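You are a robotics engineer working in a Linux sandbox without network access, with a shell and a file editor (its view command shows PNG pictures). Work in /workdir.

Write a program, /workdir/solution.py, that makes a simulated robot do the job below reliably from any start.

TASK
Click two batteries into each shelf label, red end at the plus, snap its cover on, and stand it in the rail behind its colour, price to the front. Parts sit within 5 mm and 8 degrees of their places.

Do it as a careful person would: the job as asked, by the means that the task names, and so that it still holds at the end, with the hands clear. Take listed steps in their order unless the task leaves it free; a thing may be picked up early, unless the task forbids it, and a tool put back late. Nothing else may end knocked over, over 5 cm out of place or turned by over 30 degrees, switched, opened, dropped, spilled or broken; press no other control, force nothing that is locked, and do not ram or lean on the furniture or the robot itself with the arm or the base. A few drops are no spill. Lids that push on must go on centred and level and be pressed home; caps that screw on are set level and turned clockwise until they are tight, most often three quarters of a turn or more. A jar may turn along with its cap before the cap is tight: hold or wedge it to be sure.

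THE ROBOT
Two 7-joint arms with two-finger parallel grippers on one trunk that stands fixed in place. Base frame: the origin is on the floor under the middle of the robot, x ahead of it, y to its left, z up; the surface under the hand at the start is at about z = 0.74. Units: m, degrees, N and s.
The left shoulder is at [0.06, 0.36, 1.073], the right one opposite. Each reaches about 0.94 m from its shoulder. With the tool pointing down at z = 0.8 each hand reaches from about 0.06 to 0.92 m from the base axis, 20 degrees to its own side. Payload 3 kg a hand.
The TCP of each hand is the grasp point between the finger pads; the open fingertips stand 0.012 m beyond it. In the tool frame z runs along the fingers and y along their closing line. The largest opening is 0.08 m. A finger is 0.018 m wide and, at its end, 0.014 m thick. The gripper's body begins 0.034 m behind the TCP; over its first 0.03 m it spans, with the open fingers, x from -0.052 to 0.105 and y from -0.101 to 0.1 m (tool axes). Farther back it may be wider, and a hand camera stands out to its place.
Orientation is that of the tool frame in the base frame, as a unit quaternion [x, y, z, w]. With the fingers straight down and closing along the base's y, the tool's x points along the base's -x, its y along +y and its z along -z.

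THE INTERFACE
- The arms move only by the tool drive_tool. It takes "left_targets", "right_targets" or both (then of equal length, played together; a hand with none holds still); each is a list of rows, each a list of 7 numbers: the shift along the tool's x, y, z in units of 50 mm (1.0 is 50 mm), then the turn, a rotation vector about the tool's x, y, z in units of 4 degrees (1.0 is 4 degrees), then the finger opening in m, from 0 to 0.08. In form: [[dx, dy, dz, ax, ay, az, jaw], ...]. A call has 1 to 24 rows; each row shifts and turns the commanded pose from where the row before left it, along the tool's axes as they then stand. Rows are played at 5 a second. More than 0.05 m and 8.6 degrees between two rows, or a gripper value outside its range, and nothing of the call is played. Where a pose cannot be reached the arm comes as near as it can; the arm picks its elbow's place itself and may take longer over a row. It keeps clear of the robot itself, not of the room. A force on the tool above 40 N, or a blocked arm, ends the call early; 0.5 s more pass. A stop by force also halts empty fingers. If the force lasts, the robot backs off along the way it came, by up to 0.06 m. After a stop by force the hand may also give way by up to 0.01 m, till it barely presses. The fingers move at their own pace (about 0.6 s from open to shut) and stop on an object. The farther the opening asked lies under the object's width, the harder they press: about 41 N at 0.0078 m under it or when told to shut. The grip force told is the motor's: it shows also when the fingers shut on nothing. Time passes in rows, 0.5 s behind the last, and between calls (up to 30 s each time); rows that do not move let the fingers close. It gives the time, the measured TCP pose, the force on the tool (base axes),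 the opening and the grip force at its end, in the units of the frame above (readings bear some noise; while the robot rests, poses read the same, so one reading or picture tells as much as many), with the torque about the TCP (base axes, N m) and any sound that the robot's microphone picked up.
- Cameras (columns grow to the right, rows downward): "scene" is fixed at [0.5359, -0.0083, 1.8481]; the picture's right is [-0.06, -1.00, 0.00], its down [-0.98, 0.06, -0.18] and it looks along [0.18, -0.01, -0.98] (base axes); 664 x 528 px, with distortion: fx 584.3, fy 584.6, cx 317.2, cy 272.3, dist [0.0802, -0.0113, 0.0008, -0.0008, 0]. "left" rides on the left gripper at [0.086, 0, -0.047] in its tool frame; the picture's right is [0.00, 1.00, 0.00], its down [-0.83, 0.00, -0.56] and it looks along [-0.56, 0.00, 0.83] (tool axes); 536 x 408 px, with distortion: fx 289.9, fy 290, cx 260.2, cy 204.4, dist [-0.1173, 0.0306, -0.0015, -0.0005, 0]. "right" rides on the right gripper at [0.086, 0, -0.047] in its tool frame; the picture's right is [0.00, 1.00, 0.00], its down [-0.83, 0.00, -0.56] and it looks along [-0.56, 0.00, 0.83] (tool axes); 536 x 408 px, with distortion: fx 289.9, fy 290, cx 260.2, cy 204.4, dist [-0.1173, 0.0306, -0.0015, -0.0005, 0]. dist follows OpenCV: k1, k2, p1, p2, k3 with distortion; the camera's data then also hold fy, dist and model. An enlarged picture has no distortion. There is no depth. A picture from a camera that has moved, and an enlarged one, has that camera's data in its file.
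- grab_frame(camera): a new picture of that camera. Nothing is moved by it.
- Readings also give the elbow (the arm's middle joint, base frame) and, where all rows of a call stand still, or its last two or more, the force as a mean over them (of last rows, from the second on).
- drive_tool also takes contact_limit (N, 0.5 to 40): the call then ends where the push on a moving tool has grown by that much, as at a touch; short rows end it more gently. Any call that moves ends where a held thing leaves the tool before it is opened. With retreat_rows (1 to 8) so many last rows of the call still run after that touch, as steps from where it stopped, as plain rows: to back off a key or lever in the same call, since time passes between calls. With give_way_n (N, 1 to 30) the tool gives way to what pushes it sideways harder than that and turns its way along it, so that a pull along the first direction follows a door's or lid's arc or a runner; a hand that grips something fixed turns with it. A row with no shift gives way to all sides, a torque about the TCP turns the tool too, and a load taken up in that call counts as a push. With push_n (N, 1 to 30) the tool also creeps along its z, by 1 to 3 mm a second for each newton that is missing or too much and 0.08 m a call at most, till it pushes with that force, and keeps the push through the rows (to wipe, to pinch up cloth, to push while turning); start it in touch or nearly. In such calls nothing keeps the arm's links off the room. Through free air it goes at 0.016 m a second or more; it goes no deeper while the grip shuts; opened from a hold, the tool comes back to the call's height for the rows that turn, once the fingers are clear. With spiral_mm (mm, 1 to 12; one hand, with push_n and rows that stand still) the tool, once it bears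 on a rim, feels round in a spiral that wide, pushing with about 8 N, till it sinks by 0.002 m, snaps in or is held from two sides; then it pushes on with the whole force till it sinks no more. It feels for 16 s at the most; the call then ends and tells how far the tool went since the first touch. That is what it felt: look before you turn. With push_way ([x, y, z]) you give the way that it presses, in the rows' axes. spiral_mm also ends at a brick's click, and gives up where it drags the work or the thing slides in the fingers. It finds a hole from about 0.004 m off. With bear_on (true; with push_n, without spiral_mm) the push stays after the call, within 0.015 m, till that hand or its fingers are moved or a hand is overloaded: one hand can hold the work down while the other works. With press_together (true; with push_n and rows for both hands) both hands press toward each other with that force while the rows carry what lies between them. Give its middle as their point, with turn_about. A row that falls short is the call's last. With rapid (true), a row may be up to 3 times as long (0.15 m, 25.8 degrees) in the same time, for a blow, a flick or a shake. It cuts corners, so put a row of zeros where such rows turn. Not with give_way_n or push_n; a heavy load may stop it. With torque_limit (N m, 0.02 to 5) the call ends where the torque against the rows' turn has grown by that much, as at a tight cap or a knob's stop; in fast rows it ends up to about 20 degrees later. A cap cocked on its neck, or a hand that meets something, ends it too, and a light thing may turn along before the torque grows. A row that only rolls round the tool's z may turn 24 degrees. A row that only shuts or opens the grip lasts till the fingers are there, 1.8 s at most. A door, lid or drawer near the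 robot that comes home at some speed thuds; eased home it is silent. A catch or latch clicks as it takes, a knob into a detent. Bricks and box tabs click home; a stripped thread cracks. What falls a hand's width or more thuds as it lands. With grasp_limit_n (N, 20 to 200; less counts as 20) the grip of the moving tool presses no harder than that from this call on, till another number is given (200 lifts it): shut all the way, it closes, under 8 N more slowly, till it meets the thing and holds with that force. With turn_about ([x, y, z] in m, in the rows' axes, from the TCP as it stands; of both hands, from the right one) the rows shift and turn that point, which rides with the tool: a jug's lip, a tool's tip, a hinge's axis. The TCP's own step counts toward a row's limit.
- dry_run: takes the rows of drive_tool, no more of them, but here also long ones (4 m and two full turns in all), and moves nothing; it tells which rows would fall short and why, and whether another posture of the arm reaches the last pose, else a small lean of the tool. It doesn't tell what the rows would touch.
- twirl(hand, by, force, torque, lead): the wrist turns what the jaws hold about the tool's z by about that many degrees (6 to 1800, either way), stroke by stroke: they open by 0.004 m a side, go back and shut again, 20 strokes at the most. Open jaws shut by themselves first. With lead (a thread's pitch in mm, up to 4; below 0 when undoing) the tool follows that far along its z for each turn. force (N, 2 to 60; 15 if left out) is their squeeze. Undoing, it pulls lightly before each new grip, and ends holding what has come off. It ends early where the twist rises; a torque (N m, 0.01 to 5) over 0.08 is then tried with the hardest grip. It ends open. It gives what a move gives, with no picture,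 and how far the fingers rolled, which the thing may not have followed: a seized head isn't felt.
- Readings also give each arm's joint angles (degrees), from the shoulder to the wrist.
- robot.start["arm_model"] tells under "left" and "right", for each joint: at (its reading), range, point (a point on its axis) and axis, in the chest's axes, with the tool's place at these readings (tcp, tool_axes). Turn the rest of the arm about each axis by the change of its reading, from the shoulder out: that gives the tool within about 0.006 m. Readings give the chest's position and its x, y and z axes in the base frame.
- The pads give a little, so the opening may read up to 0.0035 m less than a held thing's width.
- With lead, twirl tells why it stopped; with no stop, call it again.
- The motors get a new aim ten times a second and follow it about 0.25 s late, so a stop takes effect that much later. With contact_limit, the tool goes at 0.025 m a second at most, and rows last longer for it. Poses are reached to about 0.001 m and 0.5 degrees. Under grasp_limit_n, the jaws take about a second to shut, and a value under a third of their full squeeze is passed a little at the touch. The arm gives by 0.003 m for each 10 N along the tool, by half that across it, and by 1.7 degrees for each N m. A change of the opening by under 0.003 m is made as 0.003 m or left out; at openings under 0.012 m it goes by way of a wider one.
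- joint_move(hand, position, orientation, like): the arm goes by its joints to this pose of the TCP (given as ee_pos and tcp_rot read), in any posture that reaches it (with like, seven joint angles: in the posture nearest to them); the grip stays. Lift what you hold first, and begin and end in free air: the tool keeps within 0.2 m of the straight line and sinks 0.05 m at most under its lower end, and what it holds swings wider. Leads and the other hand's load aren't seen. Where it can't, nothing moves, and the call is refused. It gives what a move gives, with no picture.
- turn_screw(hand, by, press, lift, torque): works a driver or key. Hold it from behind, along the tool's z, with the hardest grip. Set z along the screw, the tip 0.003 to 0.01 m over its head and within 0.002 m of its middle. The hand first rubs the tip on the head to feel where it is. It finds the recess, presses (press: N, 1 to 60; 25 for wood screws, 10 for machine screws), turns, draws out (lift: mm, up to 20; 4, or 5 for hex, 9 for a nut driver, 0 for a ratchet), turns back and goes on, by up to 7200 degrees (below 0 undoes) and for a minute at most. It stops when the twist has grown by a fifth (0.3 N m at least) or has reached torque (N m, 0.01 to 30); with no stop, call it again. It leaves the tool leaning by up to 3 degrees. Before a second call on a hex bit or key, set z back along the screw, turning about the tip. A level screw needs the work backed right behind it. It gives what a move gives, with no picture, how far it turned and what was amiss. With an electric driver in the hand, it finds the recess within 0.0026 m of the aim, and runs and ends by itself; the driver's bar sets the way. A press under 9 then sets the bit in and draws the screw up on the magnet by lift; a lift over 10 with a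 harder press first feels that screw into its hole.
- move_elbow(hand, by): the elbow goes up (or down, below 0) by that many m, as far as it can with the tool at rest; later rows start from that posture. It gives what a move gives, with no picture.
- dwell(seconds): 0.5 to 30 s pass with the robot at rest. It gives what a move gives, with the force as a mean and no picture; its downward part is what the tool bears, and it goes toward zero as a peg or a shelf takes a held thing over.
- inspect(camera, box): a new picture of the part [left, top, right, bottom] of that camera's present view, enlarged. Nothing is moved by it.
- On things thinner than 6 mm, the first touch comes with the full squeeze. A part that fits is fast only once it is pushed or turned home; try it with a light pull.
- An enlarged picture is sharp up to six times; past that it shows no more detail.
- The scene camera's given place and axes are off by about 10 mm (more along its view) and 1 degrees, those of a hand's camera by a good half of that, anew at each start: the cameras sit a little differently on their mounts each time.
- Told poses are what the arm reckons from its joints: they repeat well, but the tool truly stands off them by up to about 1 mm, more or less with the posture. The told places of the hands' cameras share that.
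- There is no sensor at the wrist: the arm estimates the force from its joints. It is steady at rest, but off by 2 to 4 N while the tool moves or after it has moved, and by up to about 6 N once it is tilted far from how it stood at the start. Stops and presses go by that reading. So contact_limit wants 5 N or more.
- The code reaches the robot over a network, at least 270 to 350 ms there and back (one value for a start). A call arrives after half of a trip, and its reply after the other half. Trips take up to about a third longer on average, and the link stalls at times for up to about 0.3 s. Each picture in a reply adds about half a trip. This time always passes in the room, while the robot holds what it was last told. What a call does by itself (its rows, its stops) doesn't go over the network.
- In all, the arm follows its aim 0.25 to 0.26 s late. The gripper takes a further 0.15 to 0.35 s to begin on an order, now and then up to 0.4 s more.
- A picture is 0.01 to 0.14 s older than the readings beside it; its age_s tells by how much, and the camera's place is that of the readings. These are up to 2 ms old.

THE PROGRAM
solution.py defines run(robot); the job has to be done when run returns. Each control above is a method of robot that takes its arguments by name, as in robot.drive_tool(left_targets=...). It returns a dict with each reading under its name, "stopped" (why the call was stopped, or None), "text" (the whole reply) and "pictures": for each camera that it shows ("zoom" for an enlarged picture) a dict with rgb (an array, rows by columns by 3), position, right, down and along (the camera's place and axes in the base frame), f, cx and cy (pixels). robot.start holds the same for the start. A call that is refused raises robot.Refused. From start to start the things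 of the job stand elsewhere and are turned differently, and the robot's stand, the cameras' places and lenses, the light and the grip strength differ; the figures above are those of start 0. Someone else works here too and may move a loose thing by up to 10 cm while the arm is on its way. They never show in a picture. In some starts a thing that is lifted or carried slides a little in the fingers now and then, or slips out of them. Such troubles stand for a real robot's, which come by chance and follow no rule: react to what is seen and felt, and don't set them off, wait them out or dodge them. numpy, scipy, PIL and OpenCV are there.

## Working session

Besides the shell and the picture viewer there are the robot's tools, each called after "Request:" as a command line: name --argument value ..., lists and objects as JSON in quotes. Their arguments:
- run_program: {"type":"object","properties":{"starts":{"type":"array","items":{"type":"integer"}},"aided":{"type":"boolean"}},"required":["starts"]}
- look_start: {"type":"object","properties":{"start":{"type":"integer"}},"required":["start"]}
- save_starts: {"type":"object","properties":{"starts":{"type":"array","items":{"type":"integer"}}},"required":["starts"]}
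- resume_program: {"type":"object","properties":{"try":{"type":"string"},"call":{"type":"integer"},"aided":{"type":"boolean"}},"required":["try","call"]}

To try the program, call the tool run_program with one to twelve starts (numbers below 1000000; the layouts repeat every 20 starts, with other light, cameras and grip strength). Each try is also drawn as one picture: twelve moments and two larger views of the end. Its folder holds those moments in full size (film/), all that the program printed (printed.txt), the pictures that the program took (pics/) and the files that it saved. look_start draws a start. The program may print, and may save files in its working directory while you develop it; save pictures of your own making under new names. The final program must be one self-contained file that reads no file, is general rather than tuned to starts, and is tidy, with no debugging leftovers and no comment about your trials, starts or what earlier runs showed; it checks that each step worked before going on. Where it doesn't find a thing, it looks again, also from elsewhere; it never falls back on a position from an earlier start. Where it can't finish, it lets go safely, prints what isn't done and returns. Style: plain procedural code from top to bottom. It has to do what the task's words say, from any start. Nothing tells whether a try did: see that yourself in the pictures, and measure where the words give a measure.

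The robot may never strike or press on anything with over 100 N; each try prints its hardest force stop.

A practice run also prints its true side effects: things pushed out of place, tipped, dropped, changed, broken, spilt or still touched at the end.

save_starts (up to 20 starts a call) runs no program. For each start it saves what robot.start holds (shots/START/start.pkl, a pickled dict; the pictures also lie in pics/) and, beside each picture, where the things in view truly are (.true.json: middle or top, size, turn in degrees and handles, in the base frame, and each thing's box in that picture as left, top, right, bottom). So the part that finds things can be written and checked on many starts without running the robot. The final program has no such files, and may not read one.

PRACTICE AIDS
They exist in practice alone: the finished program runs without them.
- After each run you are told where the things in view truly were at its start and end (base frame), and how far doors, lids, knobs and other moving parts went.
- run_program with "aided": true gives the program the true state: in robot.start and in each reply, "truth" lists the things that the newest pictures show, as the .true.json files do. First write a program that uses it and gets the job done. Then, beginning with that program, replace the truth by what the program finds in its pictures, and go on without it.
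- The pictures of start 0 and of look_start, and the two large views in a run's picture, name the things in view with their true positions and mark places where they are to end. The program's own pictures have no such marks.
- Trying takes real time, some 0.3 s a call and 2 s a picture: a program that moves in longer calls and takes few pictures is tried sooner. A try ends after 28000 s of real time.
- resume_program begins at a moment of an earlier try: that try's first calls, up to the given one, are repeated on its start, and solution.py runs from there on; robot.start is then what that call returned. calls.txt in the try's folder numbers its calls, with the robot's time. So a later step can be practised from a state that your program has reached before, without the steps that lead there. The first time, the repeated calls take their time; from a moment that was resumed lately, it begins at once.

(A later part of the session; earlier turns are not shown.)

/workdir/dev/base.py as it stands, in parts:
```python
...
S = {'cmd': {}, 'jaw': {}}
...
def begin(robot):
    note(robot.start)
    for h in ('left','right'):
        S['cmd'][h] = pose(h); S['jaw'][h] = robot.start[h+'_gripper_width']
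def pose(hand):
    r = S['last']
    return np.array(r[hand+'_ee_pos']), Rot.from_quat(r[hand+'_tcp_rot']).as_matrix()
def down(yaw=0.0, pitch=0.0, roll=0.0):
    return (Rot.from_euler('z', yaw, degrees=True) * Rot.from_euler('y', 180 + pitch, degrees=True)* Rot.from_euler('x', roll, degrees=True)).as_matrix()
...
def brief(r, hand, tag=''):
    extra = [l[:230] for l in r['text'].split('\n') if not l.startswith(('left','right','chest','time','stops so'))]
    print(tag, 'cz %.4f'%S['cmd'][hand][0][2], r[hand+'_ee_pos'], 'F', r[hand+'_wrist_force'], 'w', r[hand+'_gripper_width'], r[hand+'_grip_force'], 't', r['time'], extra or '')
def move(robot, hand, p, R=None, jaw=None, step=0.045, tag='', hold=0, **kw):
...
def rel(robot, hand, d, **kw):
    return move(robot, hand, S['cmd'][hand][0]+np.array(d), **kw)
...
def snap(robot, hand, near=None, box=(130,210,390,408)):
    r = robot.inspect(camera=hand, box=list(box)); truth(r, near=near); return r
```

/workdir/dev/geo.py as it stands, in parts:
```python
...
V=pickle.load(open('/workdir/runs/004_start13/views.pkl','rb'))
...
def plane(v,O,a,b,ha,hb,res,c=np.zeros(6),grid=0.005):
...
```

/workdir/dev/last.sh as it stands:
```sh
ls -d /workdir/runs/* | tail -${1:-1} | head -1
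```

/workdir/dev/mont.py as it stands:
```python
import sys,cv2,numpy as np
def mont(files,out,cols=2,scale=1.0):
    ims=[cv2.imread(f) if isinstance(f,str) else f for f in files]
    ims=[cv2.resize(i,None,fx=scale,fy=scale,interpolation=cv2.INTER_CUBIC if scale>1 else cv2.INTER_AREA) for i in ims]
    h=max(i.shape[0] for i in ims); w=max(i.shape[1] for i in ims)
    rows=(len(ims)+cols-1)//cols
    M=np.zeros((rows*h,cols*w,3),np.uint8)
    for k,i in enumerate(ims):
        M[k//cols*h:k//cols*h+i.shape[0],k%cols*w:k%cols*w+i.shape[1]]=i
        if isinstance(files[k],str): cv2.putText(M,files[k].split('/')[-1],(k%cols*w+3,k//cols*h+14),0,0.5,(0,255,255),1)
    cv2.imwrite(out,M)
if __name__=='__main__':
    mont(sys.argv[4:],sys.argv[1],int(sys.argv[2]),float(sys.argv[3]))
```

```bash
cd /workdir; D=$(sh dev/last.sh); head -n -28 $D/printed.txt | cut -c1-300; python3 dev/mont.py m1.png 4 0.9 $D/pics/*zoom.png
```

```text
 cz 0.9500 [0.449, -0.3502, 0.9501] F [-0.2, 0.9, -0.8] w 0.0799 0.1 t 1.9 
 cz 0.8000 [0.5032, 0.1595, 0.7998] F [-1.2, 3.1, -0.3] w 0.0248 0.1 t 5.1 
down cz 0.7712 [0.5032, 0.1595, 0.7707] F [-1.1, 1.0, 1.5] w 0.0248 0.0 t 6.9 
shut cz 0.7712 [0.503, 0.1596, 0.7706] F [-1.3, 1.1, 1.7] w 0.0092 31.4 t 8.9 
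     true battery [0.503, 0.16, 0.761] 90.0 11 [0.755, 0.767]
lift cz 0.8000 [0.5028, 0.1597, 0.7992] F [-1.7, 1.1, -0.2] w 0.0092 31.0 t 10.8 
 cz 0.8000 [0.5181, 0.0102, 0.7996] F [-0.5, 3.1, -0.2] w 0.0092 30.9 t 13.2 
 cz 0.7830 [0.518, 0.01, 0.7828] F [-1.3, 1.9, 0.4] w 0.0092 30.8 t 14.8 
     true shelf label [0.536, 0.01, 0.755] 90.0 0 [0.748, 0.763]
     true battery [0.518, 0.011, 0.773] 90.0 11 [0.767, 0.779]
 b0 cz 0.7820 [0.5178, 0.0099, 0.7815] F [-1.5, 1.6, 1.1] w 0.0092 31.3 t 16.3 
 b0 cz 0.7810 [0.5176, 0.0099, 0.7804] F [-2.1, 1.4, 1.0] w 0.0092 31.0 t 17.4 
 b0 cz 0.7800 [0.5177, 0.0102, 0.7792] F [-2.0, 0.6, 1.0] w 0.0092 30.7 t 18.4 
 b0 cz 0.7790 [0.5176, 0.01, 0.7782] F [-2.5, 0.5, -0.8] w 0.0092 30.3 t 19.4 
 b0 cz 0.7780 [0.5177, 0.01, 0.7772] F [-2.5, 1.2, -0.9] w 0.0092 31.4 t 20.4 
 b0 cz 0.7770 [0.5177, 0.0101, 0.7763] F [-2.5, 1.8, 0.4] w 0.0092 30.9 t 21.4 
 b0 cz 0.7760 [0.5178, 0.0101, 0.776] F [-2.3, 2.5, 1.1] w 0.0092 31.3 t 22.4 
 b0 cz 0.7750 [0.5179, 0.0098, 0.7755] F [-2.5, 3.1, 3.4] w 0.0092 31.3 t 23.4 
 b0 cz 0.7740 [0.518, 0.0098, 0.7754] F [-2.8, 3.3, 4.4] w 0.0092 31.1 t 24.4 
 b0 cz 0.7730 [0.518, 0.0099, 0.7748] F [-2.6, 4.2, 6.3] w 0.0092 31.0 t 25.4 
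 b0 cz 0.7720 [0.5182, 0.0097, 0.7747] F [-3.1, 4.5, 7.2] w 0.0092 30.5 t 26.4 
 b0 cz 0.7710 [0.5181, 0.0095, 0.7736] F [-3.6, 3.1, 7.0] w 0.0092 31.2 t 27.5 
 b0 cz 0.7700 [0.5182, 0.0094, 0.7717] F [-1.1, 1.2, 5.3] w 0.0092 31.6 t 28.5 ['heard: snap']
 b0 cz 0.7690 [0.5181, 0.0094, 0.7717] F [-1.0, 1.2, 5.4] w 0.0092 30.8 t 29.5 
 b0 cz 0.7680 [0.5181, 0.0093, 0.7716] F [-1.8, 1.8, 7.9] w 0.0092 30.3 t 30.5 
 b0 cz 0.7670 [0.5182, 0.0094, 0.7715] F [-2.5, 0.6, 9.5] w 0.0092 31.0 t 31.5 
 b0 cz 0.7660 [0.5184, 0.0094, 0.7706] F [-3.5, 2.0, 8.8] w 0.0092 30.9 t 32.5 
 b0 cz 0.7650 [0.5185, 0.0094, 0.7706] F [-4.7, 0.9, 11.0] w 0.0092 31.1 t 33.5 
 b0 cz 0.7640 [0.5188, 0.0092, 0.7706] F [-5.2, 3.2, 13.5] w 0.0092 31.1 t 34.5 
 b0 cz 0.7630 [0.5191, 0.0091, 0.7704] F [-6.0, 2.0, 15.4] w 0.0092 31.4 t 35.5 
     true shelf label [0.538, 0.01, 0.755] 90.0 0 [0.748, 0.763]
     true battery [0.519, 0.01, 0.761] 90.0 11 [0.755, 0.767]
ease cz 0.7709 [0.5194, 0.009, 0.7706] F [-2.6, 1.0, -0.4] w 0.0092 30.8 t 37.0 
open cz 0.7709 [0.5193, 0.0091, 0.7699] F [-3.6, 0.4, -1.0] w 0.0163 0.1 t 38.6 
 cz 0.8000 [0.518, 0.0103, 0.7996] F [-1.5, -0.1, -1.2] w 0.0163 0.0 t 40.2 
     true shelf label [0.538, 0.009, 0.755] 90.0 0 [0.748, 0.763]
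     true battery [0.519, 0.01, 0.761] 90.0 11 [0.755, 0.767]
shut cz 0.8000 [0.5179, 0.0101, 0.7995] F [-1.5, 0.0, -1.3] w 0.0 23.4 t 42.5 
 cz 0.7880 [0.5173, 0.0097, 0.787] F [-2.0, 0.6, -0.5] w 0.0 23.5 t 43.9 
 p0 cz 0.7870 [0.5175, 0.01, 0.7863] F [-1.5, 1.7, 0.0] w 0.0 22.9 t 44.9 
 p0 cz 0.7860 [0.5174, 0.0098, 0.785] F [-2.0, 1.7, -1.1] w 0.0 23.3 t 45.9 
 p0 cz 0.7850 [0.5173, 0.0098, 0.7841] F [-1.8, 2.2, -1.4] w 0.0 23.7 t 47.0 
 p0 cz 0.7840 [0.5173, 0.0102, 0.7833] F [-2.0, 1.7, -0.8] w 0.0 23.1 t 48.0 
 p0 cz 0.7830 [0.5174, 0.01, 0.7823] F [-2.7, 1.5, -0.9] w 0.0 23.5 t 49.0 
 p0 cz 0.7820 [0.5174, 0.0099, 0.7811] F [-2.8, 1.7, -0.6] w 0.0 23.0 t 50.0 
 p0 cz 0.7810 [0.5173, 0.0097, 0.7803] F [-1.9, 0.9, 0.0] w 0.0 22.7 t 51.0 
 p0 cz 0.7800 [0.5173, 0.0098, 0.779] F [-1.6, 0.6, 0.1] w 0.0 23.3 t 52.0 
 p0 cz 0.7790 [0.5174, 0.0097, 0.7787] F [-2.6, 0.2, 1.2] w 0.0 23.7 t 53.0 
 p0 cz 0.7780 [0.5174, 0.0097, 0.7787] F [-2.7, 0.3, 2.4] w 0.0 23.5 t 54.0 
 p0 cz 0.7770 [0.5175, 0.0096, 0.7786] F [-3.4, 0.8, 4.6] w 0.0 23.2 t 55.0 
 p0 cz 0.7760 [0.5177, 0.0096, 0.7786] F [-4.1, -0.4, 6.5] w 0.0 23.8 t 56.0 
 p0 cz 0.7750 [0.518, 0.0095, 0.7786] F [-4.6, 1.7, 9.1] w 0.0 23.1 t 57.1 
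 cz 0.8100 [0.5177, 0.0105, 0.8095] F [-1.2, 1.4, -1.3] w 0.0 23.3 t 58.7 
     true shelf label [0.538, 0.009, 0.755] 90.0 0 [0.748, 0.763]
     true battery [0.52, 0.009, 0.761] 90.0 12 [0.755, 0.767]
 cz 0.8000 [0.583, 0.2597, 0.7993] F [-2.2, 0.9, -1.1] w 0.0252 0.0 t 61.2 
down cz 0.7712 [0.5841, 0.2599, 0.7702] F [-0.2, 1.9, -1.3] w 0.0252 0.2 t 63.0 
shut cz 0.7712 [0.5838, 0.2599, 0.771] F [-1.2, 2.7, 1.5] w 0.0092 31.0 t 64.8 
     true battery [0.584, 0.26, 0.761] 90.0 9 [0.755, 0.767]
lift cz 0.8000 [0.5833, 0.2606, 0.7989] F [-2.0, 1.1, -1.6] w 0.0092 30.7 t 66.7 
 cz 0.8000 [0.5392, 0.01, 0.7987] F [-2.4, 0.8, -1.0] w 0.0092 30.8 t 70.2 
 cz 0.7830 [0.5394, 0.0107, 0.782] F [-0.7, -0.3, 1.0] w 0.0092 31.4 t 71.8 
     true shelf label [0.538, 0.009, 0.755] 90.0 0 [0.748, 0.763]
     true battery [0.539, 0.011, 0.772] 90.0 9 [0.766, 0.778]
     true battery [0.52, 0.009, 0.761] 90.0 12 [0.755, 0.767]
 b1 cz 0.7820 [0.5393, 0.0105, 0.781] F [-1.0, 1.5, 0.8] w 0.0092 31.4 t 73.3 
 b1 cz 0.7810 [0.5394, 0.0105, 0.7801] F [0.1, 0.6, 1.3] w 0.0092 30.6 t 74.3 
 b1 cz 0.7800 [0.5394, 0.0106, 0.7789] F [0.2, 1.2, 1.0] w 0.0092 30.6 t 75.3 
 b1 cz 0.7790 [0.5395, 0.0105, 0.7788] F [0.4, 0.8, 2.9] w 0.0092 31.4 t 76.4 
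 b1 cz 0.7780 [0.5395, 0.0105, 0.7787] F [-0.3, 1.5, 5.9] w 0.0092 31.0 t 77.4 
 b1 cz 0.7770 [0.5396, 0.0103, 0.7787] F [-0.9, 2.0, 8.1] w 0.0092 30.6 t 78.4 
     true shelf label [0.538, 0.009, 0.755] 90.0 0 [0.748, 0.763]
     true battery [0.54, 0.011, 0.769] 90.0 9 [0.763, 0.775]
     true battery [0.52, 0.009, 0.761] 90.0 12 [0.755, 0.767]
ease cz 0.7792 [0.541, 0.0108, 0.7785] F [-0.6, 0.7, 3.6] w 0.0092 31.2 t 79.9 
open cz 0.7792 [0.5407, 0.0109, 0.7787] F [-1.7, 0.4, 3.1] w 0.0163 0.1 t 81.5 
 cz 0.8000 [0.5391, 0.0108, 0.7989] F [-1.3, 2.3, -1.1] w 0.0163 0.1 t 82.9 
     true shelf label [0.535, 0.007, 0.755] 88.0 0 [0.748, 0.763]
     true battery [0.538, 0.007, 0.767] 90.0 16 [0.76, 0.774]
     true battery [0.517, 0.007, 0.761] 89.0 12 [0.755, 0.767]
shut cz 0.8000 [0.5391, 0.0107, 0.7988] F [-1.4, 2.3, -1.1] w 0.0 24.0 t 85.2 
```

View /workdir/m1.png

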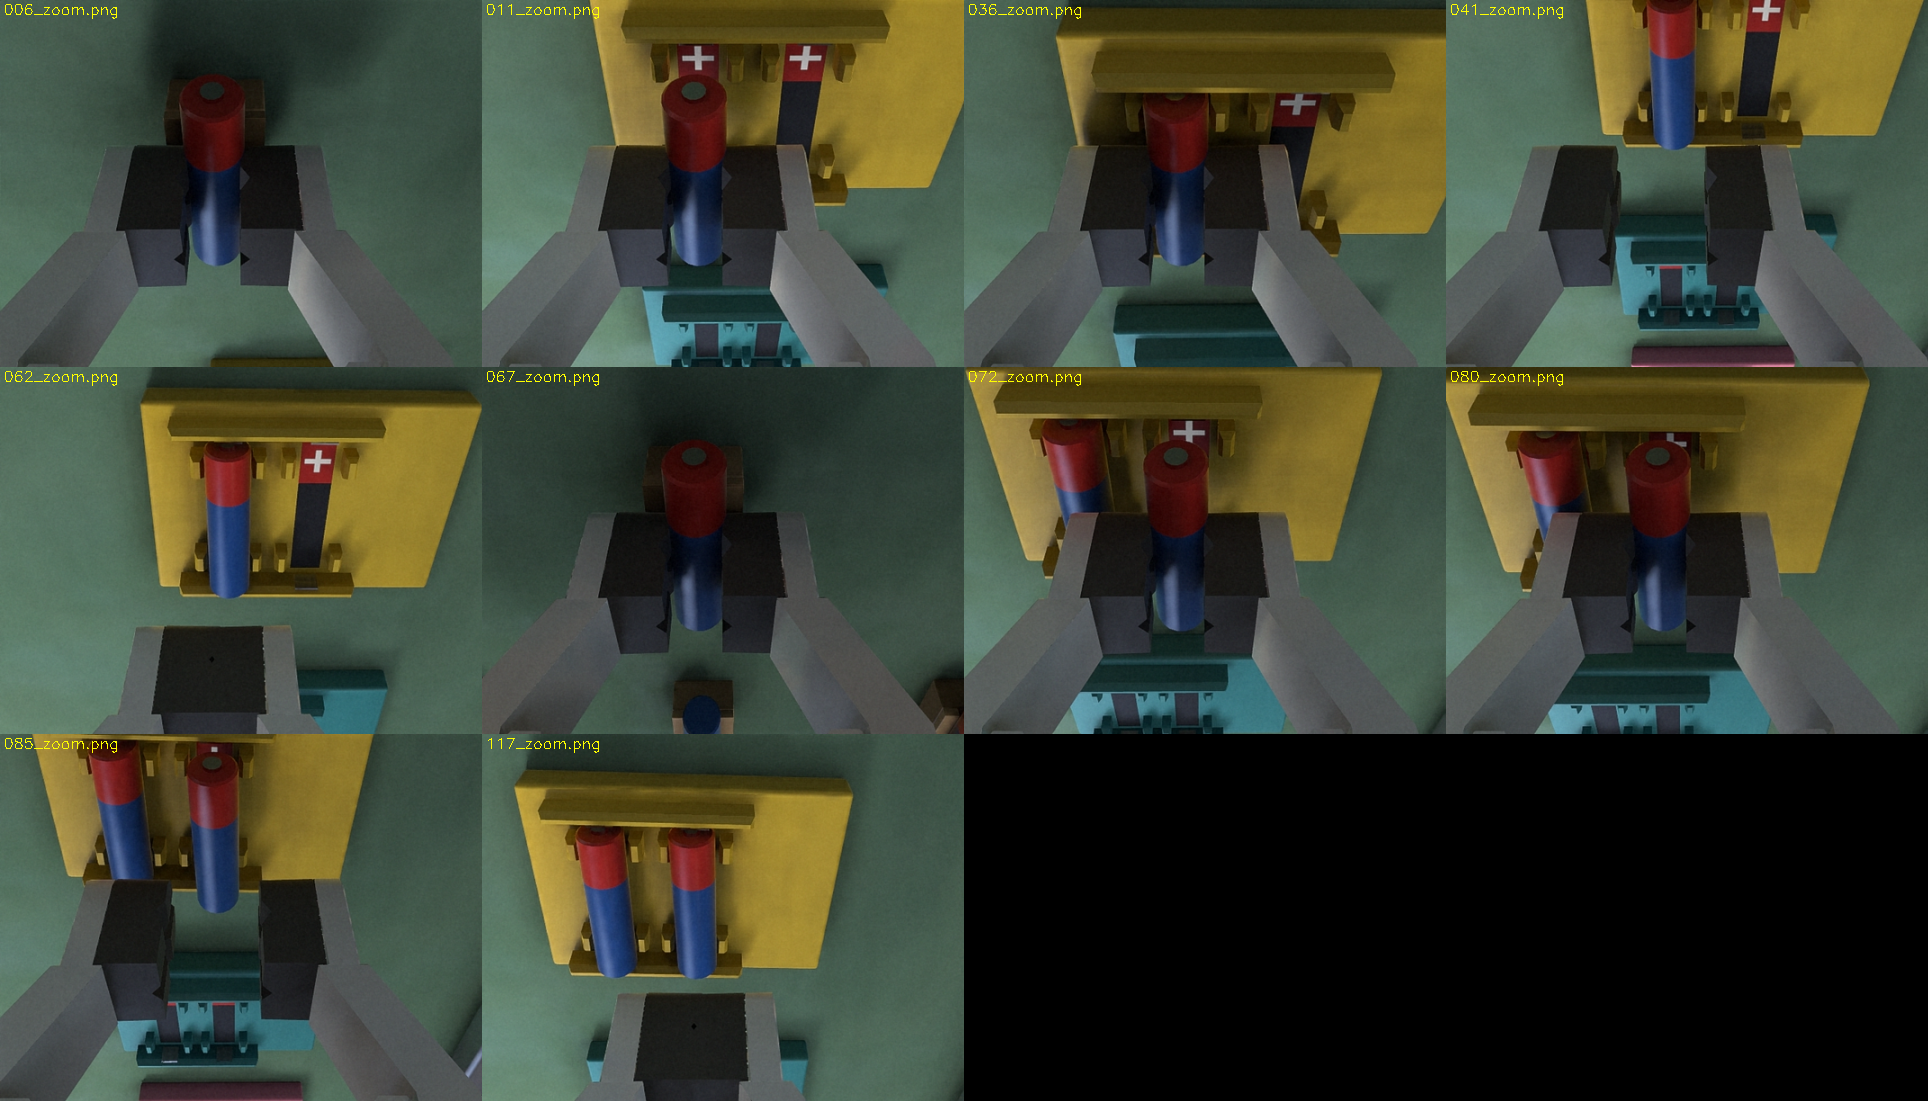

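```bash
cd /workdir; cat dev/base.py > solution.py; cat >> solution.py <<'E'
def run(robot):
    begin(robot)
    L=np.array([0.535,0.006]); yaw=-2
    move(robot,'left',[0.5,0.35,0.92],down(-45),0.08)
    H='right'; c=np.array([0.493,-0.36])
    move(robot,H,[*c,0.81],down(0),0.072)
    snap(robot,H,c,box=(100,130,420,374))
    move(robot,H,[*c,0.7655],step=0.008,tag='down')
    move(robot,H,None,jaw=0.05,tag='shut',hold=3)
    move(robot,H,[*c,0.80],step=0.01,tag='lift')
    snap(robot,H,c,box=(100,164,420,408))
    t=L+[-0.0081,0.0003]
    move(robot,H,[*t,0.80],down(yaw),step=0.02)
    snap(robot,H,L,box=(100,164,420,408))
    move(robot,H,[*t,0.788],step=0.005)
    snap(robot,H,L,box=(100,164,420,408))
    for i in range(24):
        r=rel(robot,H,[0,0,-0.0012],tag=' c')
        if r['right_wrist_force'][2]>25 or r['stopped']: break
    snap(robot,H,L,box=(100,164,420,408))
    move(robot,H,pose(H)[0]+[0,0,0.0005],tag='ease')
    move(robot,H,None,jaw=0.075,tag='open',hold=2)
    move(robot,H,[*t,0.83],step=0.01)
    snap(robot,H,L,box=(100,100,420,344))
    move(robot,H,[0.5,-0.3,0.92],down(0))
E
```

```text
(no output)
```

Request:
resume_program --try "runs/006_start13" --call 97 --aided true

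```text
start 13: the program ran to its end; ended at 162 s after 41 calls; force stops 0; side effects: none; picture: runs/007_start13/film.png
truly, at the start (base frame, m): shelf label middle [0.536, -0.21, 0.755], turned 90.0 degrees; shelf label middle [0.536, 0.01, 0.755], turned 90.0 degrees; shelf label middle [0.536, -0.1, 0.755], turned 90.0 degrees; battery middle [0.663, 0.26, 0.761], turned -90.0 degrees; battery middle [0.663, 0.16, 0.761], turned 90.0 degrees; battery cover middle [0.673, -0.36, 0.755], turned -90.0 degrees; battery middle [0.583, 0.26, 0.761], turned 90.0 degrees; battery middle [0.583, 0.16, 0.761], turned -90.0 degrees; battery cover middle [0.567, -0.467, 0.755], turned -173.0 degrees; battery middle [0.503, 0.26, 0.761], turned -90.0 degrees; battery middle [0.503, 0.16, 0.761], turned 90.0 degrees; battery cover middle [0.493, -0.36, 0.755], turned -90.0 degrees; green kit board middle [0.583, -0.1, 0.749], turned -90.0 degrees; label rail middle [0.678, -0.1, 0.761], turned -90.0 degrees; shelf label leaflet middle [0.921, -0.101, 0.873], turned -100.0 degrees
truly, at the end (base frame, m): shelf label middle [0.536, -0.21, 0.755], turned 90.0 degrees; shelf label middle [0.541, 0.008, 0.755], turned 88.0 degrees; shelf label middle [0.536, -0.1, 0.755], turned 90.0 degrees; battery middle [0.663, 0.26, 0.761], turned -90.0 degrees; battery middle [0.663, 0.16, 0.761], turned 90.0 degrees; battery cover middle [0.673, -0.36, 0.755], turned -90.0 degrees; battery middle [0.543, 0.008, 0.761], turned 90.0 degrees; battery middle [0.583, 0.16, 0.761], turned -90.0 degrees; battery cover middle [0.567, -0.467, 0.755], turned -173.0 degrees; battery middle [0.503, 0.26, 0.761], turned -90.0 degrees; battery middle [0.522, 0.008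, 0.761], turned 88.0 degrees; battery cover middle [0.533, 0.008, 0.763], turned -92.0 degrees; green kit board middle [0.583, -0.1, 0.749], turned -90.0 degrees; label rail middle [0.678, -0.1, 0.761], turned -90.0 degrees
5, 0.2] w 0.0585 26.0 t 133.8 
 c cz 0.7820 [0.5286, 0.0059, 0.7814] F [-0.5, -0.6, -0.2] w 0.0585 26.0 t 134.8 
 c cz 0.7808 [0.5284, 0.0063, 0.7801] F [-0.3, -0.1, -0.1] w 0.0585 26.0 t 135.8 
 c cz 0.7796 [0.5282, 0.0061, 0.7791] F [-0.4, -0.1, 0.7] w 0.0585 26.4 t 136.8 
 c cz 0.7784 [0.5281, 0.0062, 0.7778] F [-0.2, 0.0, 0.5] w 0.0585 25.9 t 137.8 
 c cz 0.7772 [0.5282, 0.0061, 0.7766] F [0.0, -0.1, 0.3] w 0.0585 26.6 t 138.8 
 c cz 0.7760 [0.5283, 0.0059, 0.7756] F [0.2, -0.2, 0.3] w 0.0585 26.2 t 139.9 
 c cz 0.7748 [0.5283, 0.0062, 0.7743] F [0.0, -0.1, 0.6] w 0.0585 26.0 t 140.9 
 c cz 0.7736 [0.5284, 0.0062, 0.7741] F [-0.4, -0.5, 2.8] w 0.0585 26.4 t 141.9 
 c cz 0.7724 [0.5284, 0.0062, 0.774] F [-1.0, -0.9, 5.4] w 0.0585 26.9 t 142.9 
 c cz 0.7712 [0.5286, 0.0064, 0.7739] F [-1.7, -1.3, 7.6] w 0.0585 25.7 t 143.9 
 c cz 0.7700 [0.5287, 0.0063, 0.7739] F [-1.4, -0.3, 9.4] w 0.0585 26.4 t 144.9 
 c cz 0.7688 [0.529, 0.0065, 0.7737] F [-3.0, -2.3, 11.8] w 0.0585 26.5 t 145.9 
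 c cz 0.7676 [0.529, 0.0067, 0.7735] F [-1.5, -1.8, 15.4] w 0.0585 26.2 t 146.9 
 c cz 0.7664 [0.5288, 0.0066, 0.7727] F [-2.4, -2.8, 16.1] w 0.0585 25.9 t 147.9 ['heard: snap']
 c cz 0.7652 [0.5291, 0.0068, 0.7727] F [-4.1, -2.3, 17.6] w 0.0585 26.0 t 149.0 
 c cz 0.7640 [0.5295, 0.007, 0.7726] F [-2.7, -3.2, 19.2] w 0.0585 26.1 t 150.0 
 c cz 0.7628 [0.5297, 0.0072, 0.7726] F [-2.2, -1.3, 20.7] w 0.0585 26.2 t 151.0 
 c cz 0.7616 [0.53, 0.0074, 0.7725] F [-2.9, -2.0, 22.6] w 0.0585 25.8 t 152.0 
 c cz 0.7604 [0.5303, 0.0077, 0.7724] F [-3.5, -2.5, 24.6] w 0.0585 26.4 t 153.0 
 c cz 0.7592 [0.5305, 0.008, 0.7719] F [-2.7, -3.9, 27.3] w 0.0585 26.2 t 154.0 
     true shelf label [0.539, 0.008, 0.755] 88.0 0 [0.748, 0.763]
     true battery [0.542, 0.008, 0.761] 90.0 33 [0.754, 0.768]
     true battery [0.521, 0.008, 0.761] 89.0 12 [0.755, 0.767]
     true battery cover [0.531, 0.008, 0.763] -92.0 0 [0.756, 0.77]
ease cz 0.7724 [0.532, 0.0078, 0.7724] F [-0.5, 0.0, 1.1] w 0.0585 26.3 t 155.5 
open cz 0.7724 [0.532, 0.0076, 0.772] F [0.1, -0.1, 0.2] w 0.0755 0.1 t 157.3 
 cz 0.8300 [0.5276, 0.0061, 0.8291] F [1.0, 0.1, -2.3] w 0.0755 0.1 t 159.3 
     true shelf label [0.541, 0.008, 0.755] 88.0 0 [0.748, 0.763]
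     true battery [0.543, 0.008, 0.761] 90.0 33 [0.754, 0.768]
     true battery [0.522, 0.008, 0.761] 88.0 12 [0.755, 0.767]
     true battery cover [0.533, 0.008, 0.763] -92.0 0 [0.756, 0.77]
 cz 0.9200 [0.4993, -0.3007, 0.92] F [-0.3, 0.3, -1.9] w 0.0755 0.0 t 162.2
```

```bash
cd /workdir; D=$(sh dev/last.sh); head -n 16 $D/printed.txt | cut -c1-300; tail -1 $D/calls.txt; python3 dev/mont.py m1.png 3 1 $(ls $D/pics/*zoom.png | tail -6)
```

```text
 cz 0.9200 [0.5009, 0.3502, 0.9203] F [-0.3, -0.1, -0.7] w 0.0799 0.2 t 114.6 
 cz 0.8100 [0.4927, -0.3597, 0.81] F [1.0, -0.5, 0.2] w 0.0722 0.2 t 116.2 
     true battery cover [0.493, -0.36, 0.755] -90.0 0 [0.748, 0.762]
down cz 0.7655 [0.4928, -0.3598, 0.765] F [-0.9, -0.5, 0.0] w 0.0722 0.2 t 118.7 
shut cz 0.7655 [0.4928, -0.3599, 0.7648] F [-0.8, -0.5, 0.0] w 0.0585 26.1 t 120.7 
lift cz 0.8000 [0.4927, -0.3601, 0.7994] F [-0.3, 0.0, -1.5] w 0.0585 25.9 t 122.3 
     true battery cover [0.493, -0.36, 0.79] -90.0 0 [0.783, 0.797]
 cz 0.8000 [0.5285, 0.0063, 0.7993] F [0.3, -0.7, -1.3] w 0.0585 26.4 t 127.4 
     true shelf label [0.535, 0.006, 0.755] 88.0 0 [0.748, 0.763]
     true battery [0.537, 0.005, 0.761] 90.0 32 [0.754, 0.768]
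     true battery [0.516, 0.006, 0.761] 89.0 12 [0.755, 0.767]
     true battery cover [0.529, 0.006, 0.79] -92.0 0 [0.782, 0.797]
 cz 0.7880 [0.5282, 0.0061, 0.7873] F [0.8, -0.3, -0.2] w 0.0585 26.0 t 129.3 
     true shelf label [0.535, 0.006, 0.755] 88.0 0 [0.748, 0.763]
     true battery [0.537, 0.005, 0.761] 90.0 32 [0.754, 0.768]
     true battery [0.516, 0.006, 0.761] 89.0 12 [0.755, 0.767]
138 162.2 s drive_tool
```

View /workdir/m1.png

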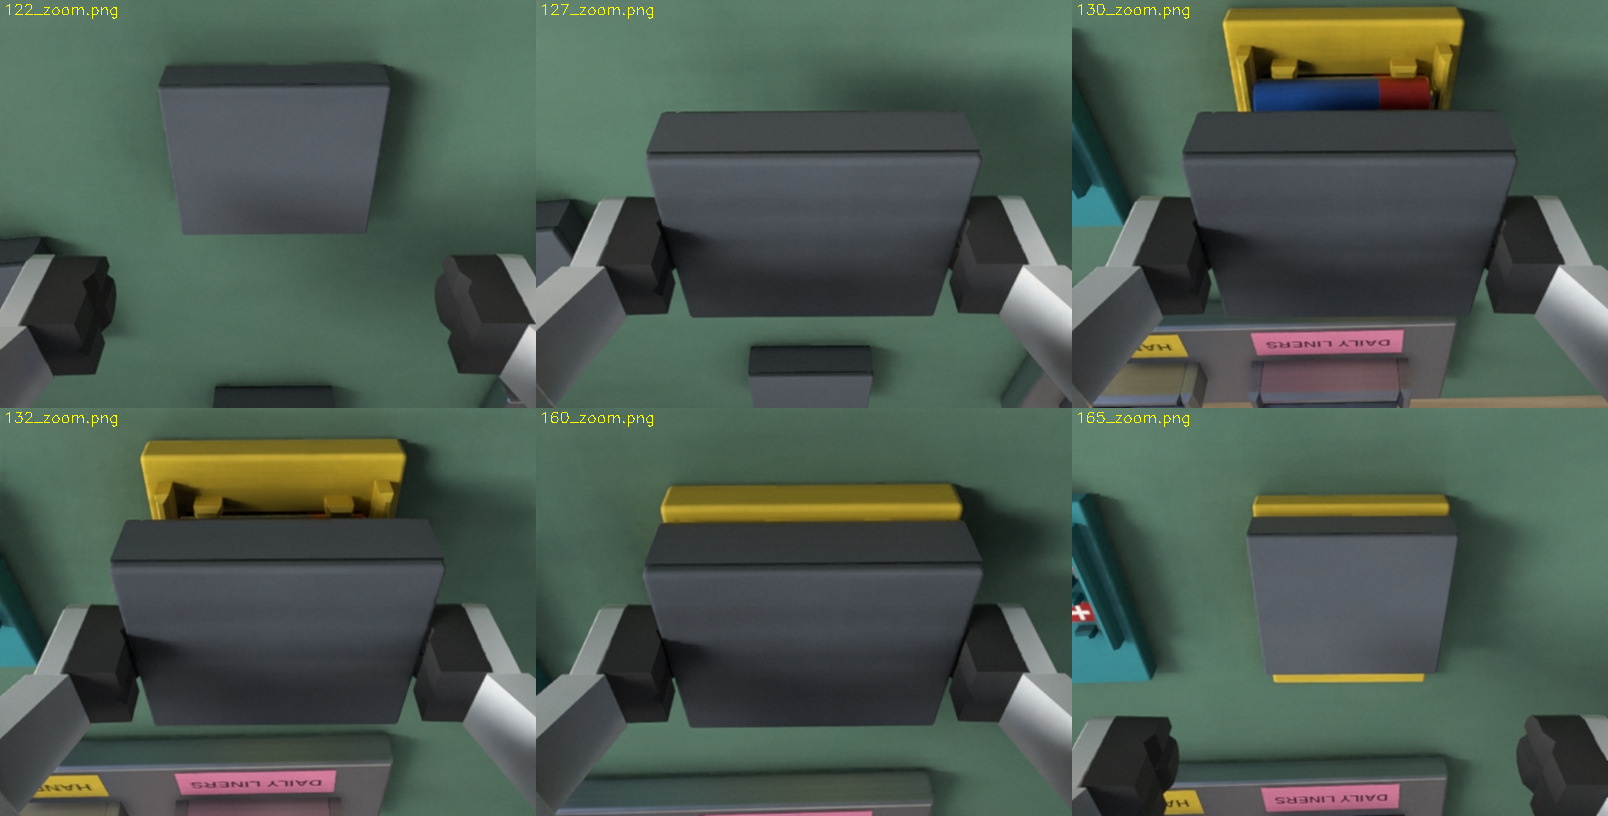

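```bash
cd /workdir/dev; cat > g3.py <<'E'
from geo import *
from mont import mont
c=np.load('c13.npy'); c[2]-=0.0054
O=np.array([0.678,-0.1,0.756])
a=plane(V[18],O,[0,-1,0],[1,0,0],0.06,0.045,1.3e-4,c)
b=plane(V[18],O+[0,0,0.019],[0,-1,0],[1,0,0],0.06,0.045,1.3e-4,c)
d=plane(V[21],O,[0,-1,0],[1,0,0],0.06,0.045,1.3e-4,c)
e=plane(V[21],O+[0,0,0.019],[0,-1,0],[1,0,0],0.06,0.045,1.3e-4,c)
mont([a,b,d,e],'../m1.png',2,1)
E
python3 g3.py
```

```text
(no output)
```

View /workdir/m1.png

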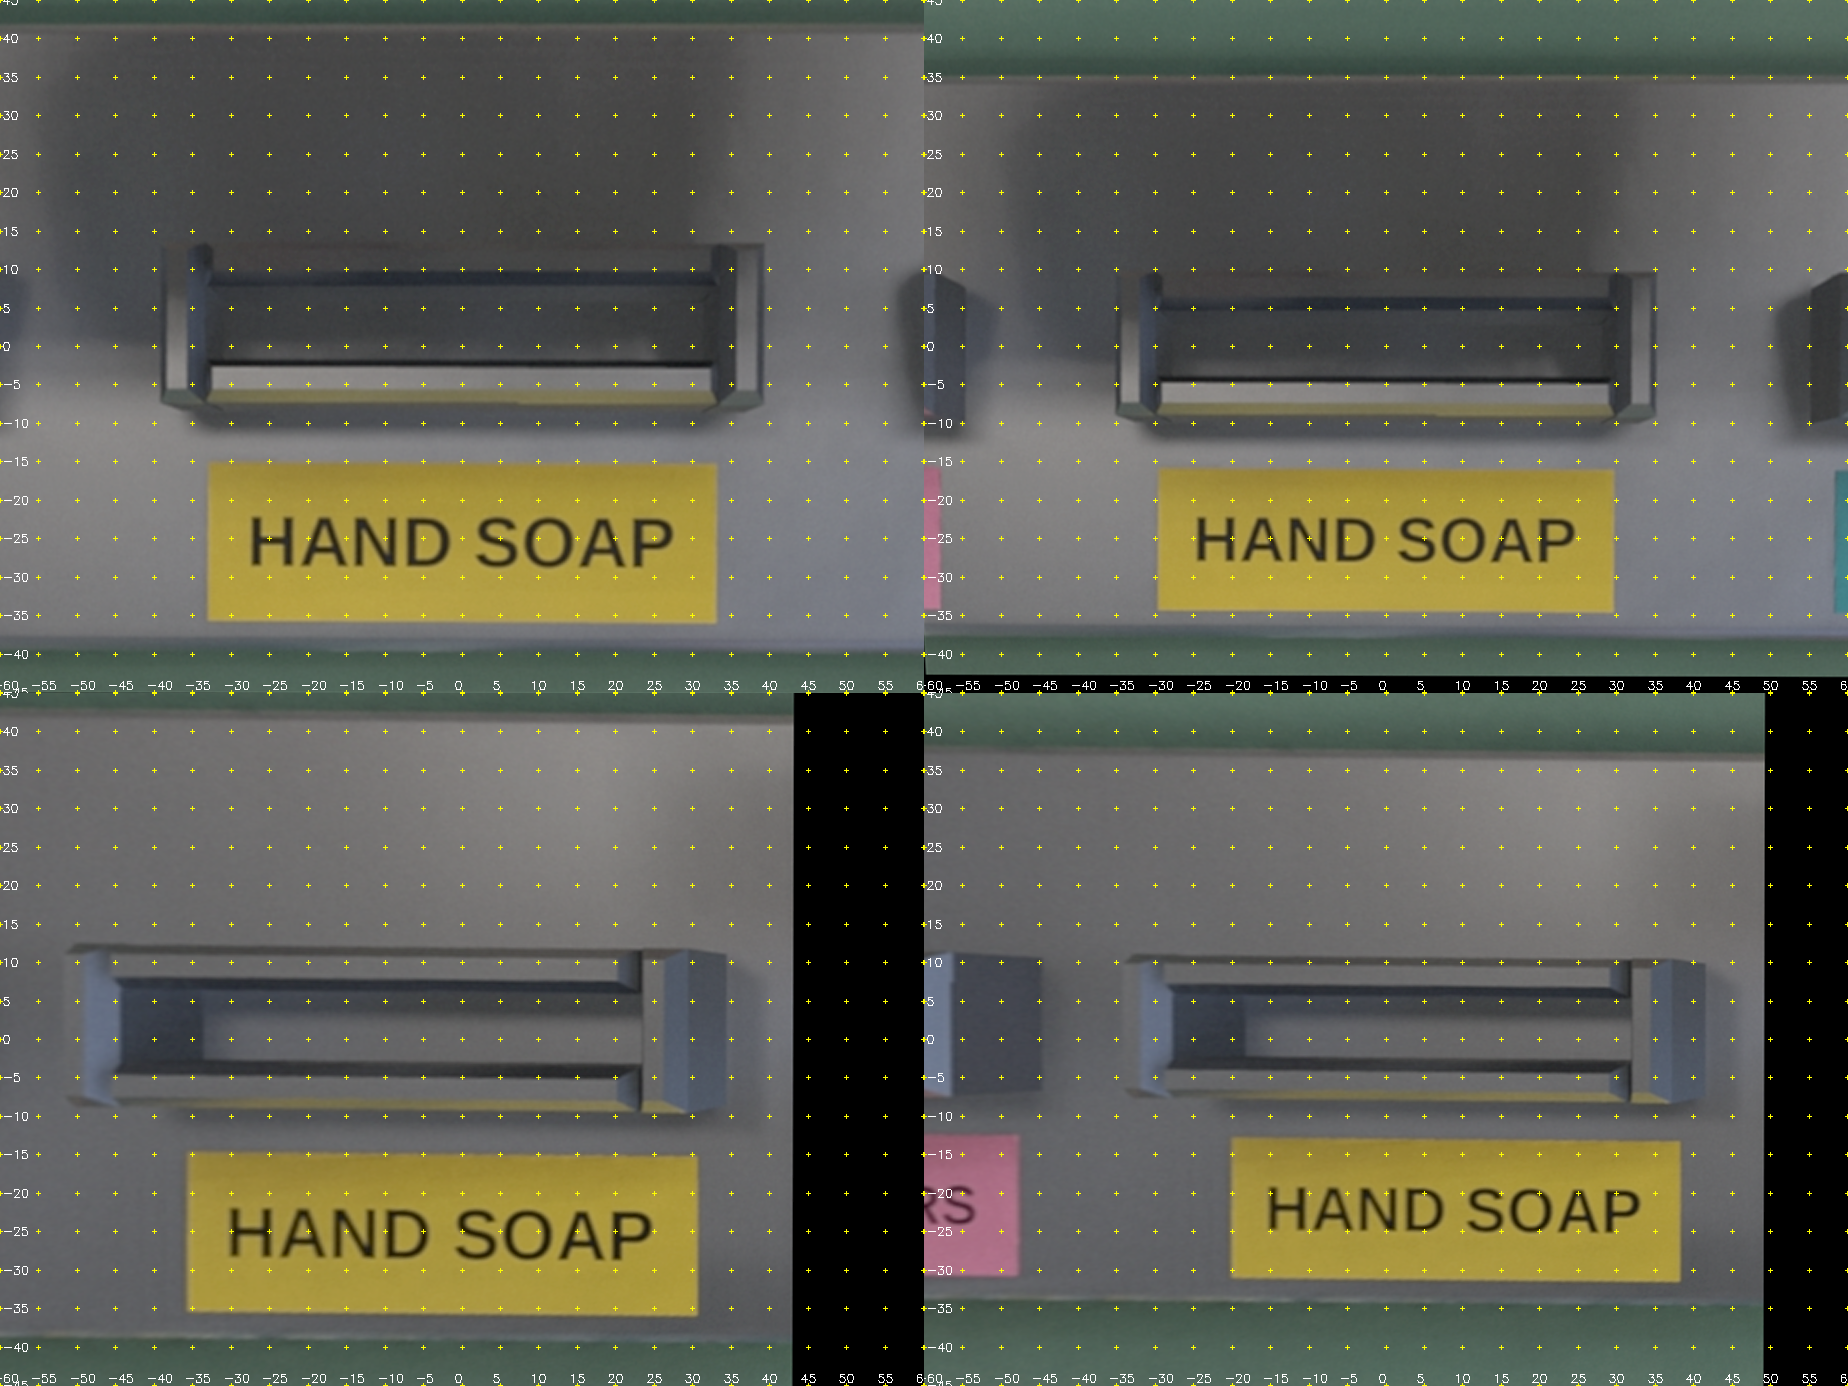

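```bash
cd /workdir; cat dev/base.py > solution.py; cat >> solution.py <<'E'
def T(p,R):
    M=np.eye(4); M[:3,:3]=R; M[:3,3]=p; return M
def goT(robot,h,M,**kw):
    r=move(robot,h,M[:3,3],M[:3,:3],**kw)
    print('      q',r[h+'_joint angles'],'aerr',np.round(np.degrees(Rot.from_matrix(pose(h)[1]@M[:3,:3].T).as_rotvec()),1),'perr',np.round((pose(h)[0]-M[:3,3])*1000,1))
    return r
def back(M,d): return M@T([0,0,-d],np.eye(3))
def run(robot):
    begin(robot)
    Lb=T([0.541,0.008,0.748],Rot.from_euler('z',-2,degrees=True).as_matrix())
    GA=T([0.003,0,0.0138],down(180))
    GB=T([-0.029,0,0.006],Rot.from_euler('y',-90,degrees=True).as_matrix()@down(0,-30))
    print(np.round(GB,2))
    A,B='left','right'
    move(robot,A,[0.541,0.1,0.86],down(-110),0.072)
    goT(robot,A,back(Lb@GA,0.05))
    snap(robot,A,box=(100,130,420,374))
    goT(robot,A,Lb@GA,step=0.008)
    move(robot,A,None,jaw=0.0,hold=3,tag='shut')
    goT(robot,A,back(Lb@GA,0.03),step=0.01)
    snap(robot,A,box=(100,164,420,408))
    al=np.radians(55)
    Hd=T([0.52,0.0,0.87],np.array([[0,np.cos(al),-np.sin(al)],[-1,0,0],[0,np.sin(al),np.cos(al)]]).T)
    goT(robot,A,back(Lb@GA,0.1),step=0.02)
    goT(robot,A,Hd@GA)
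    move(robot,B,[0.5,-0.25,0.95],down(60),0.075)
    goT(robot,B,back(Hd@GB,0.07))
    snap(robot,B,Hd[:3,3],box=(60,60,460,365))
    robot.grab_frame(camera='scene')
    goT(robot,B,Hd@GB,step=0.01)
    move(robot,B,None,jaw=0.0,hold=3,tag='shut')
    brief(S['last'],A)
    snap(robot,B,Hd[:3,3],box=(60,103,460,408))
    move(robot,A,None,jaw=0.075,hold=2,tag='open')
    goT(robot,A,back(Hd@GA,0.08),step=0.02)
    move(robot,A,[0.5,0.35,0.95],down(-60))
    Sl=T([0.678-0.0036,-0.1,0.760+0.038],Rot.from_euler('y',90,degrees=True).as_matrix())
    up=lambda d:T([0,0,d],np.eye(3))
    goT(robot,B,T([-0.06,0,0.06],np.eye(3))@Sl@GB)
    goT(robot,B,up(0.025)@Sl@GB,step=0.02)
    snap(robot,B,Sl[:3,3],box=(60,103,460,408))
    for i in range(24):
        r=rel(robot,B,[0,0,-0.0015],tag=' s')
        if r['right_wrist_force'][2]>15 or r['stopped']: break
    snap(robot,B,Sl[:3,3],box=(60,103,460,408))
    move(robot,B,pose(B)[0]+[0,0,0.0005],tag='ease')
    move(robot,B,None,jaw=0.068,tag='open',hold=2)
    goT(robot,B,back(Sl@GB,0.07),step=0.01)
    snap(robot,B,Sl[:3,3],box=(60,60,460,365))
E
```

```text
(no output)
```

Request:
resume_program --try "runs/007_start13" --call 138 --aided true

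```text
start 13: the program ran to its end; ended at 233 s after 51 calls; force stops 0; side effects: none; picture: runs/008_start13/film.png
truly, at the start (base frame, m): shelf label middle [0.536, -0.21, 0.755], turned 90.0 degrees; shelf label middle [0.536, 0.01, 0.755], turned 90.0 degrees; shelf label middle [0.536, -0.1, 0.755], turned 90.0 degrees; battery middle [0.663, 0.26, 0.761], turned -90.0 degrees; battery middle [0.663, 0.16, 0.761], turned 90.0 degrees; battery cover middle [0.673, -0.36, 0.755], turned -90.0 degrees; battery middle [0.583, 0.26, 0.761], turned 90.0 degrees; battery middle [0.583, 0.16, 0.761], turned -90.0 degrees; battery cover middle [0.567, -0.467, 0.755], turned -173.0 degrees; battery middle [0.503, 0.26, 0.761], turned -90.0 degrees; battery middle [0.503, 0.16, 0.761], turned 90.0 degrees; battery cover middle [0.493, -0.36, 0.755], turned -90.0 degrees; green kit board middle [0.583, -0.1, 0.749], turned -90.0 degrees; label rail middle [0.678, -0.1, 0.761], turned -90.0 degrees; shelf label leaflet middle [0.921, -0.101, 0.873], turned -100.0 degrees
truly, at the end (base frame, m): shelf label middle [0.536, -0.21, 0.755], turned 90.0 degrees; shelf label middle [0.684, -0.099, 0.798], turned 90.0 degrees; shelf label middle [0.536, -0.1, 0.755], turned 90.0 degrees; battery middle [0.663, 0.26, 0.761], turned -90.0 degrees; battery middle [0.663, 0.16, 0.761], turned 90.0 degrees; battery cover middle [0.673, -0.36, 0.755], turned -90.0 degrees; battery middle [0.69, -0.099, 0.795], turned 90.0 degrees; battery middle [0.583, 0.16, 0.761], turned -90.0 degrees; battery cover middle [0.567, -0.467, 0.755], turned -173.0 degrees; battery middle [0.503, 0.26, 0.761], turned -90.0 degrees; battery middle [0.691, -0.099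, 0.816], turned 90.0 degrees; battery cover middle [0.692, -0.099, 0.806], turned -90.0 degrees; label rail middle [0.679, -0.1, 0.761], turned -90.0 degrees; green kit board middle [0.583, -0.1, 0.749], turned -90.0 degrees; shelf label leaflet middle [0.921, -0.101, 0.873], turned -100.0 degrees
988, 0.8427] F [-0.9, -0.4, -2.1] w 0.0588 30.9 t 206.9 
 s cz 0.8430 [0.6807, -0.0989, 0.8413] F [-0.9, -0.3, -1.5] w 0.0588 31.5 t 207.9 
 s cz 0.8415 [0.681, -0.099, 0.8394] F [-1.2, -0.5, -1.2] w 0.0588 31.1 t 208.9 
 s cz 0.8400 [0.6807, -0.0989, 0.8381] F [-1.3, -0.8, -1.2] w 0.0588 31.4 t 210.2 
 s cz 0.8385 [0.6804, -0.0986, 0.8367] F [-2.1, -1.2, -0.5] w 0.0588 31.0 t 211.2 
 s cz 0.8370 [0.6804, -0.0987, 0.8363] F [-3.6, -0.7, 0.8] w 0.0588 31.0 t 212.2 
 s cz 0.8355 [0.68, -0.0991, 0.8336] F [-3.3, -1.0, -0.8] w 0.0588 30.9 t 213.2 
 s cz 0.8340 [0.6801, -0.0994, 0.8329] F [-3.3, -0.6, -0.6] w 0.0588 31.0 t 214.2 
 s cz 0.8325 [0.68, -0.0994, 0.8309] F [-1.4, -0.9, -0.8] w 0.0588 31.3 t 215.2 
 s cz 0.8310 [0.6802, -0.0997, 0.8295] F [-3.1, -1.3, -0.1] w 0.0588 30.8 t 216.2 
 s cz 0.8295 [0.6801, -0.0988, 0.8276] F [-1.4, -1.5, -1.1] w 0.0588 31.2 t 217.2 
 s cz 0.8280 [0.6804, -0.099, 0.8267] F [-3.7, -0.7, -0.9] w 0.0588 30.8 t 218.3 
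 s cz 0.8265 [0.6805, -0.0993, 0.8244] F [-3.7, -0.9, -0.8] w 0.0588 31.5 t 219.3 
 s cz 0.8250 [0.6804, -0.0998, 0.8233] F [-1.7, -0.5, -0.6] w 0.0588 31.0 t 220.3 
 s cz 0.8235 [0.6803, -0.0997, 0.8232] F [-1.6, -0.8, 1.9] w 0.0588 30.8 t 221.3 
 s cz 0.8220 [0.6804, -0.0996, 0.8232] F [-3.3, -1.9, 5.6] w 0.0588 30.6 t 222.3 
 s cz 0.8205 [0.6803, -0.0997, 0.8231] F [-2.8, -2.2, 7.4] w 0.0588 31.2 t 223.3 
 s cz 0.8190 [0.6804, -0.0996, 0.8231] F [-4.1, -1.4, 10.3] w 0.0588 31.1 t 224.3 
 s cz 0.8175 [0.6805, -0.0994, 0.8231] F [-5.0, -3.6, 13.4] w 0.0588 31.0 t 225.3 
 s cz 0.8160 [0.6806, -0.0994, 0.8231] F [-4.6, 0.3, 12.5] w 0.0588 30.8 t 226.3 
     true shelf label [0.683, -0.099, 0.798] 90.0 91 [0.76, 0.836]
     true battery [0.689, -0.099, 0.795] 90.0 124 [0.787, 0.804]
     true battery [0.689, -0.099, 0.816] 90.0 102 [0.81, 0.823]
     true battery cover [0.691, -0.099, 0.806] -90.0 91 [0.779, 0.833]
ease cz 0.8236 [0.6808, -0.0985, 0.8229] F [-1.9, -1.7, 0.6] w 0.0588 31.1 t 228.0 
open cz 0.8236 [0.6818, -0.0989, 0.822] F [-2.1, -0.7, -1.7] w 0.0681 0.0 t 229.7 
 cz 0.8876 [0.646, -0.0993, 0.8869] F [-1.1, -1.2, -2.9] w 0.0681 0.1 t 232.1 
      q [28.0, 40.4, 7.1, 88.6, 139.2, -31.6, -116.1] aerr [-0.   0.1  0.1] perr [ 0.6  0.7 -0.7]
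     true shelf label [0.684, -0.099, 0.798] 90.0 93 [0.76, 0.836]
     true battery [0.69, -0.099, 0.795] 90.0 127 [0.787, 0.803]
     true battery [0.691, -0.099, 0.816] 90.0 105 [0.809, 0.823]
     true battery cover [0.692, -0.099, 0.806] -90.0 93 [0.778, 0.833]
```

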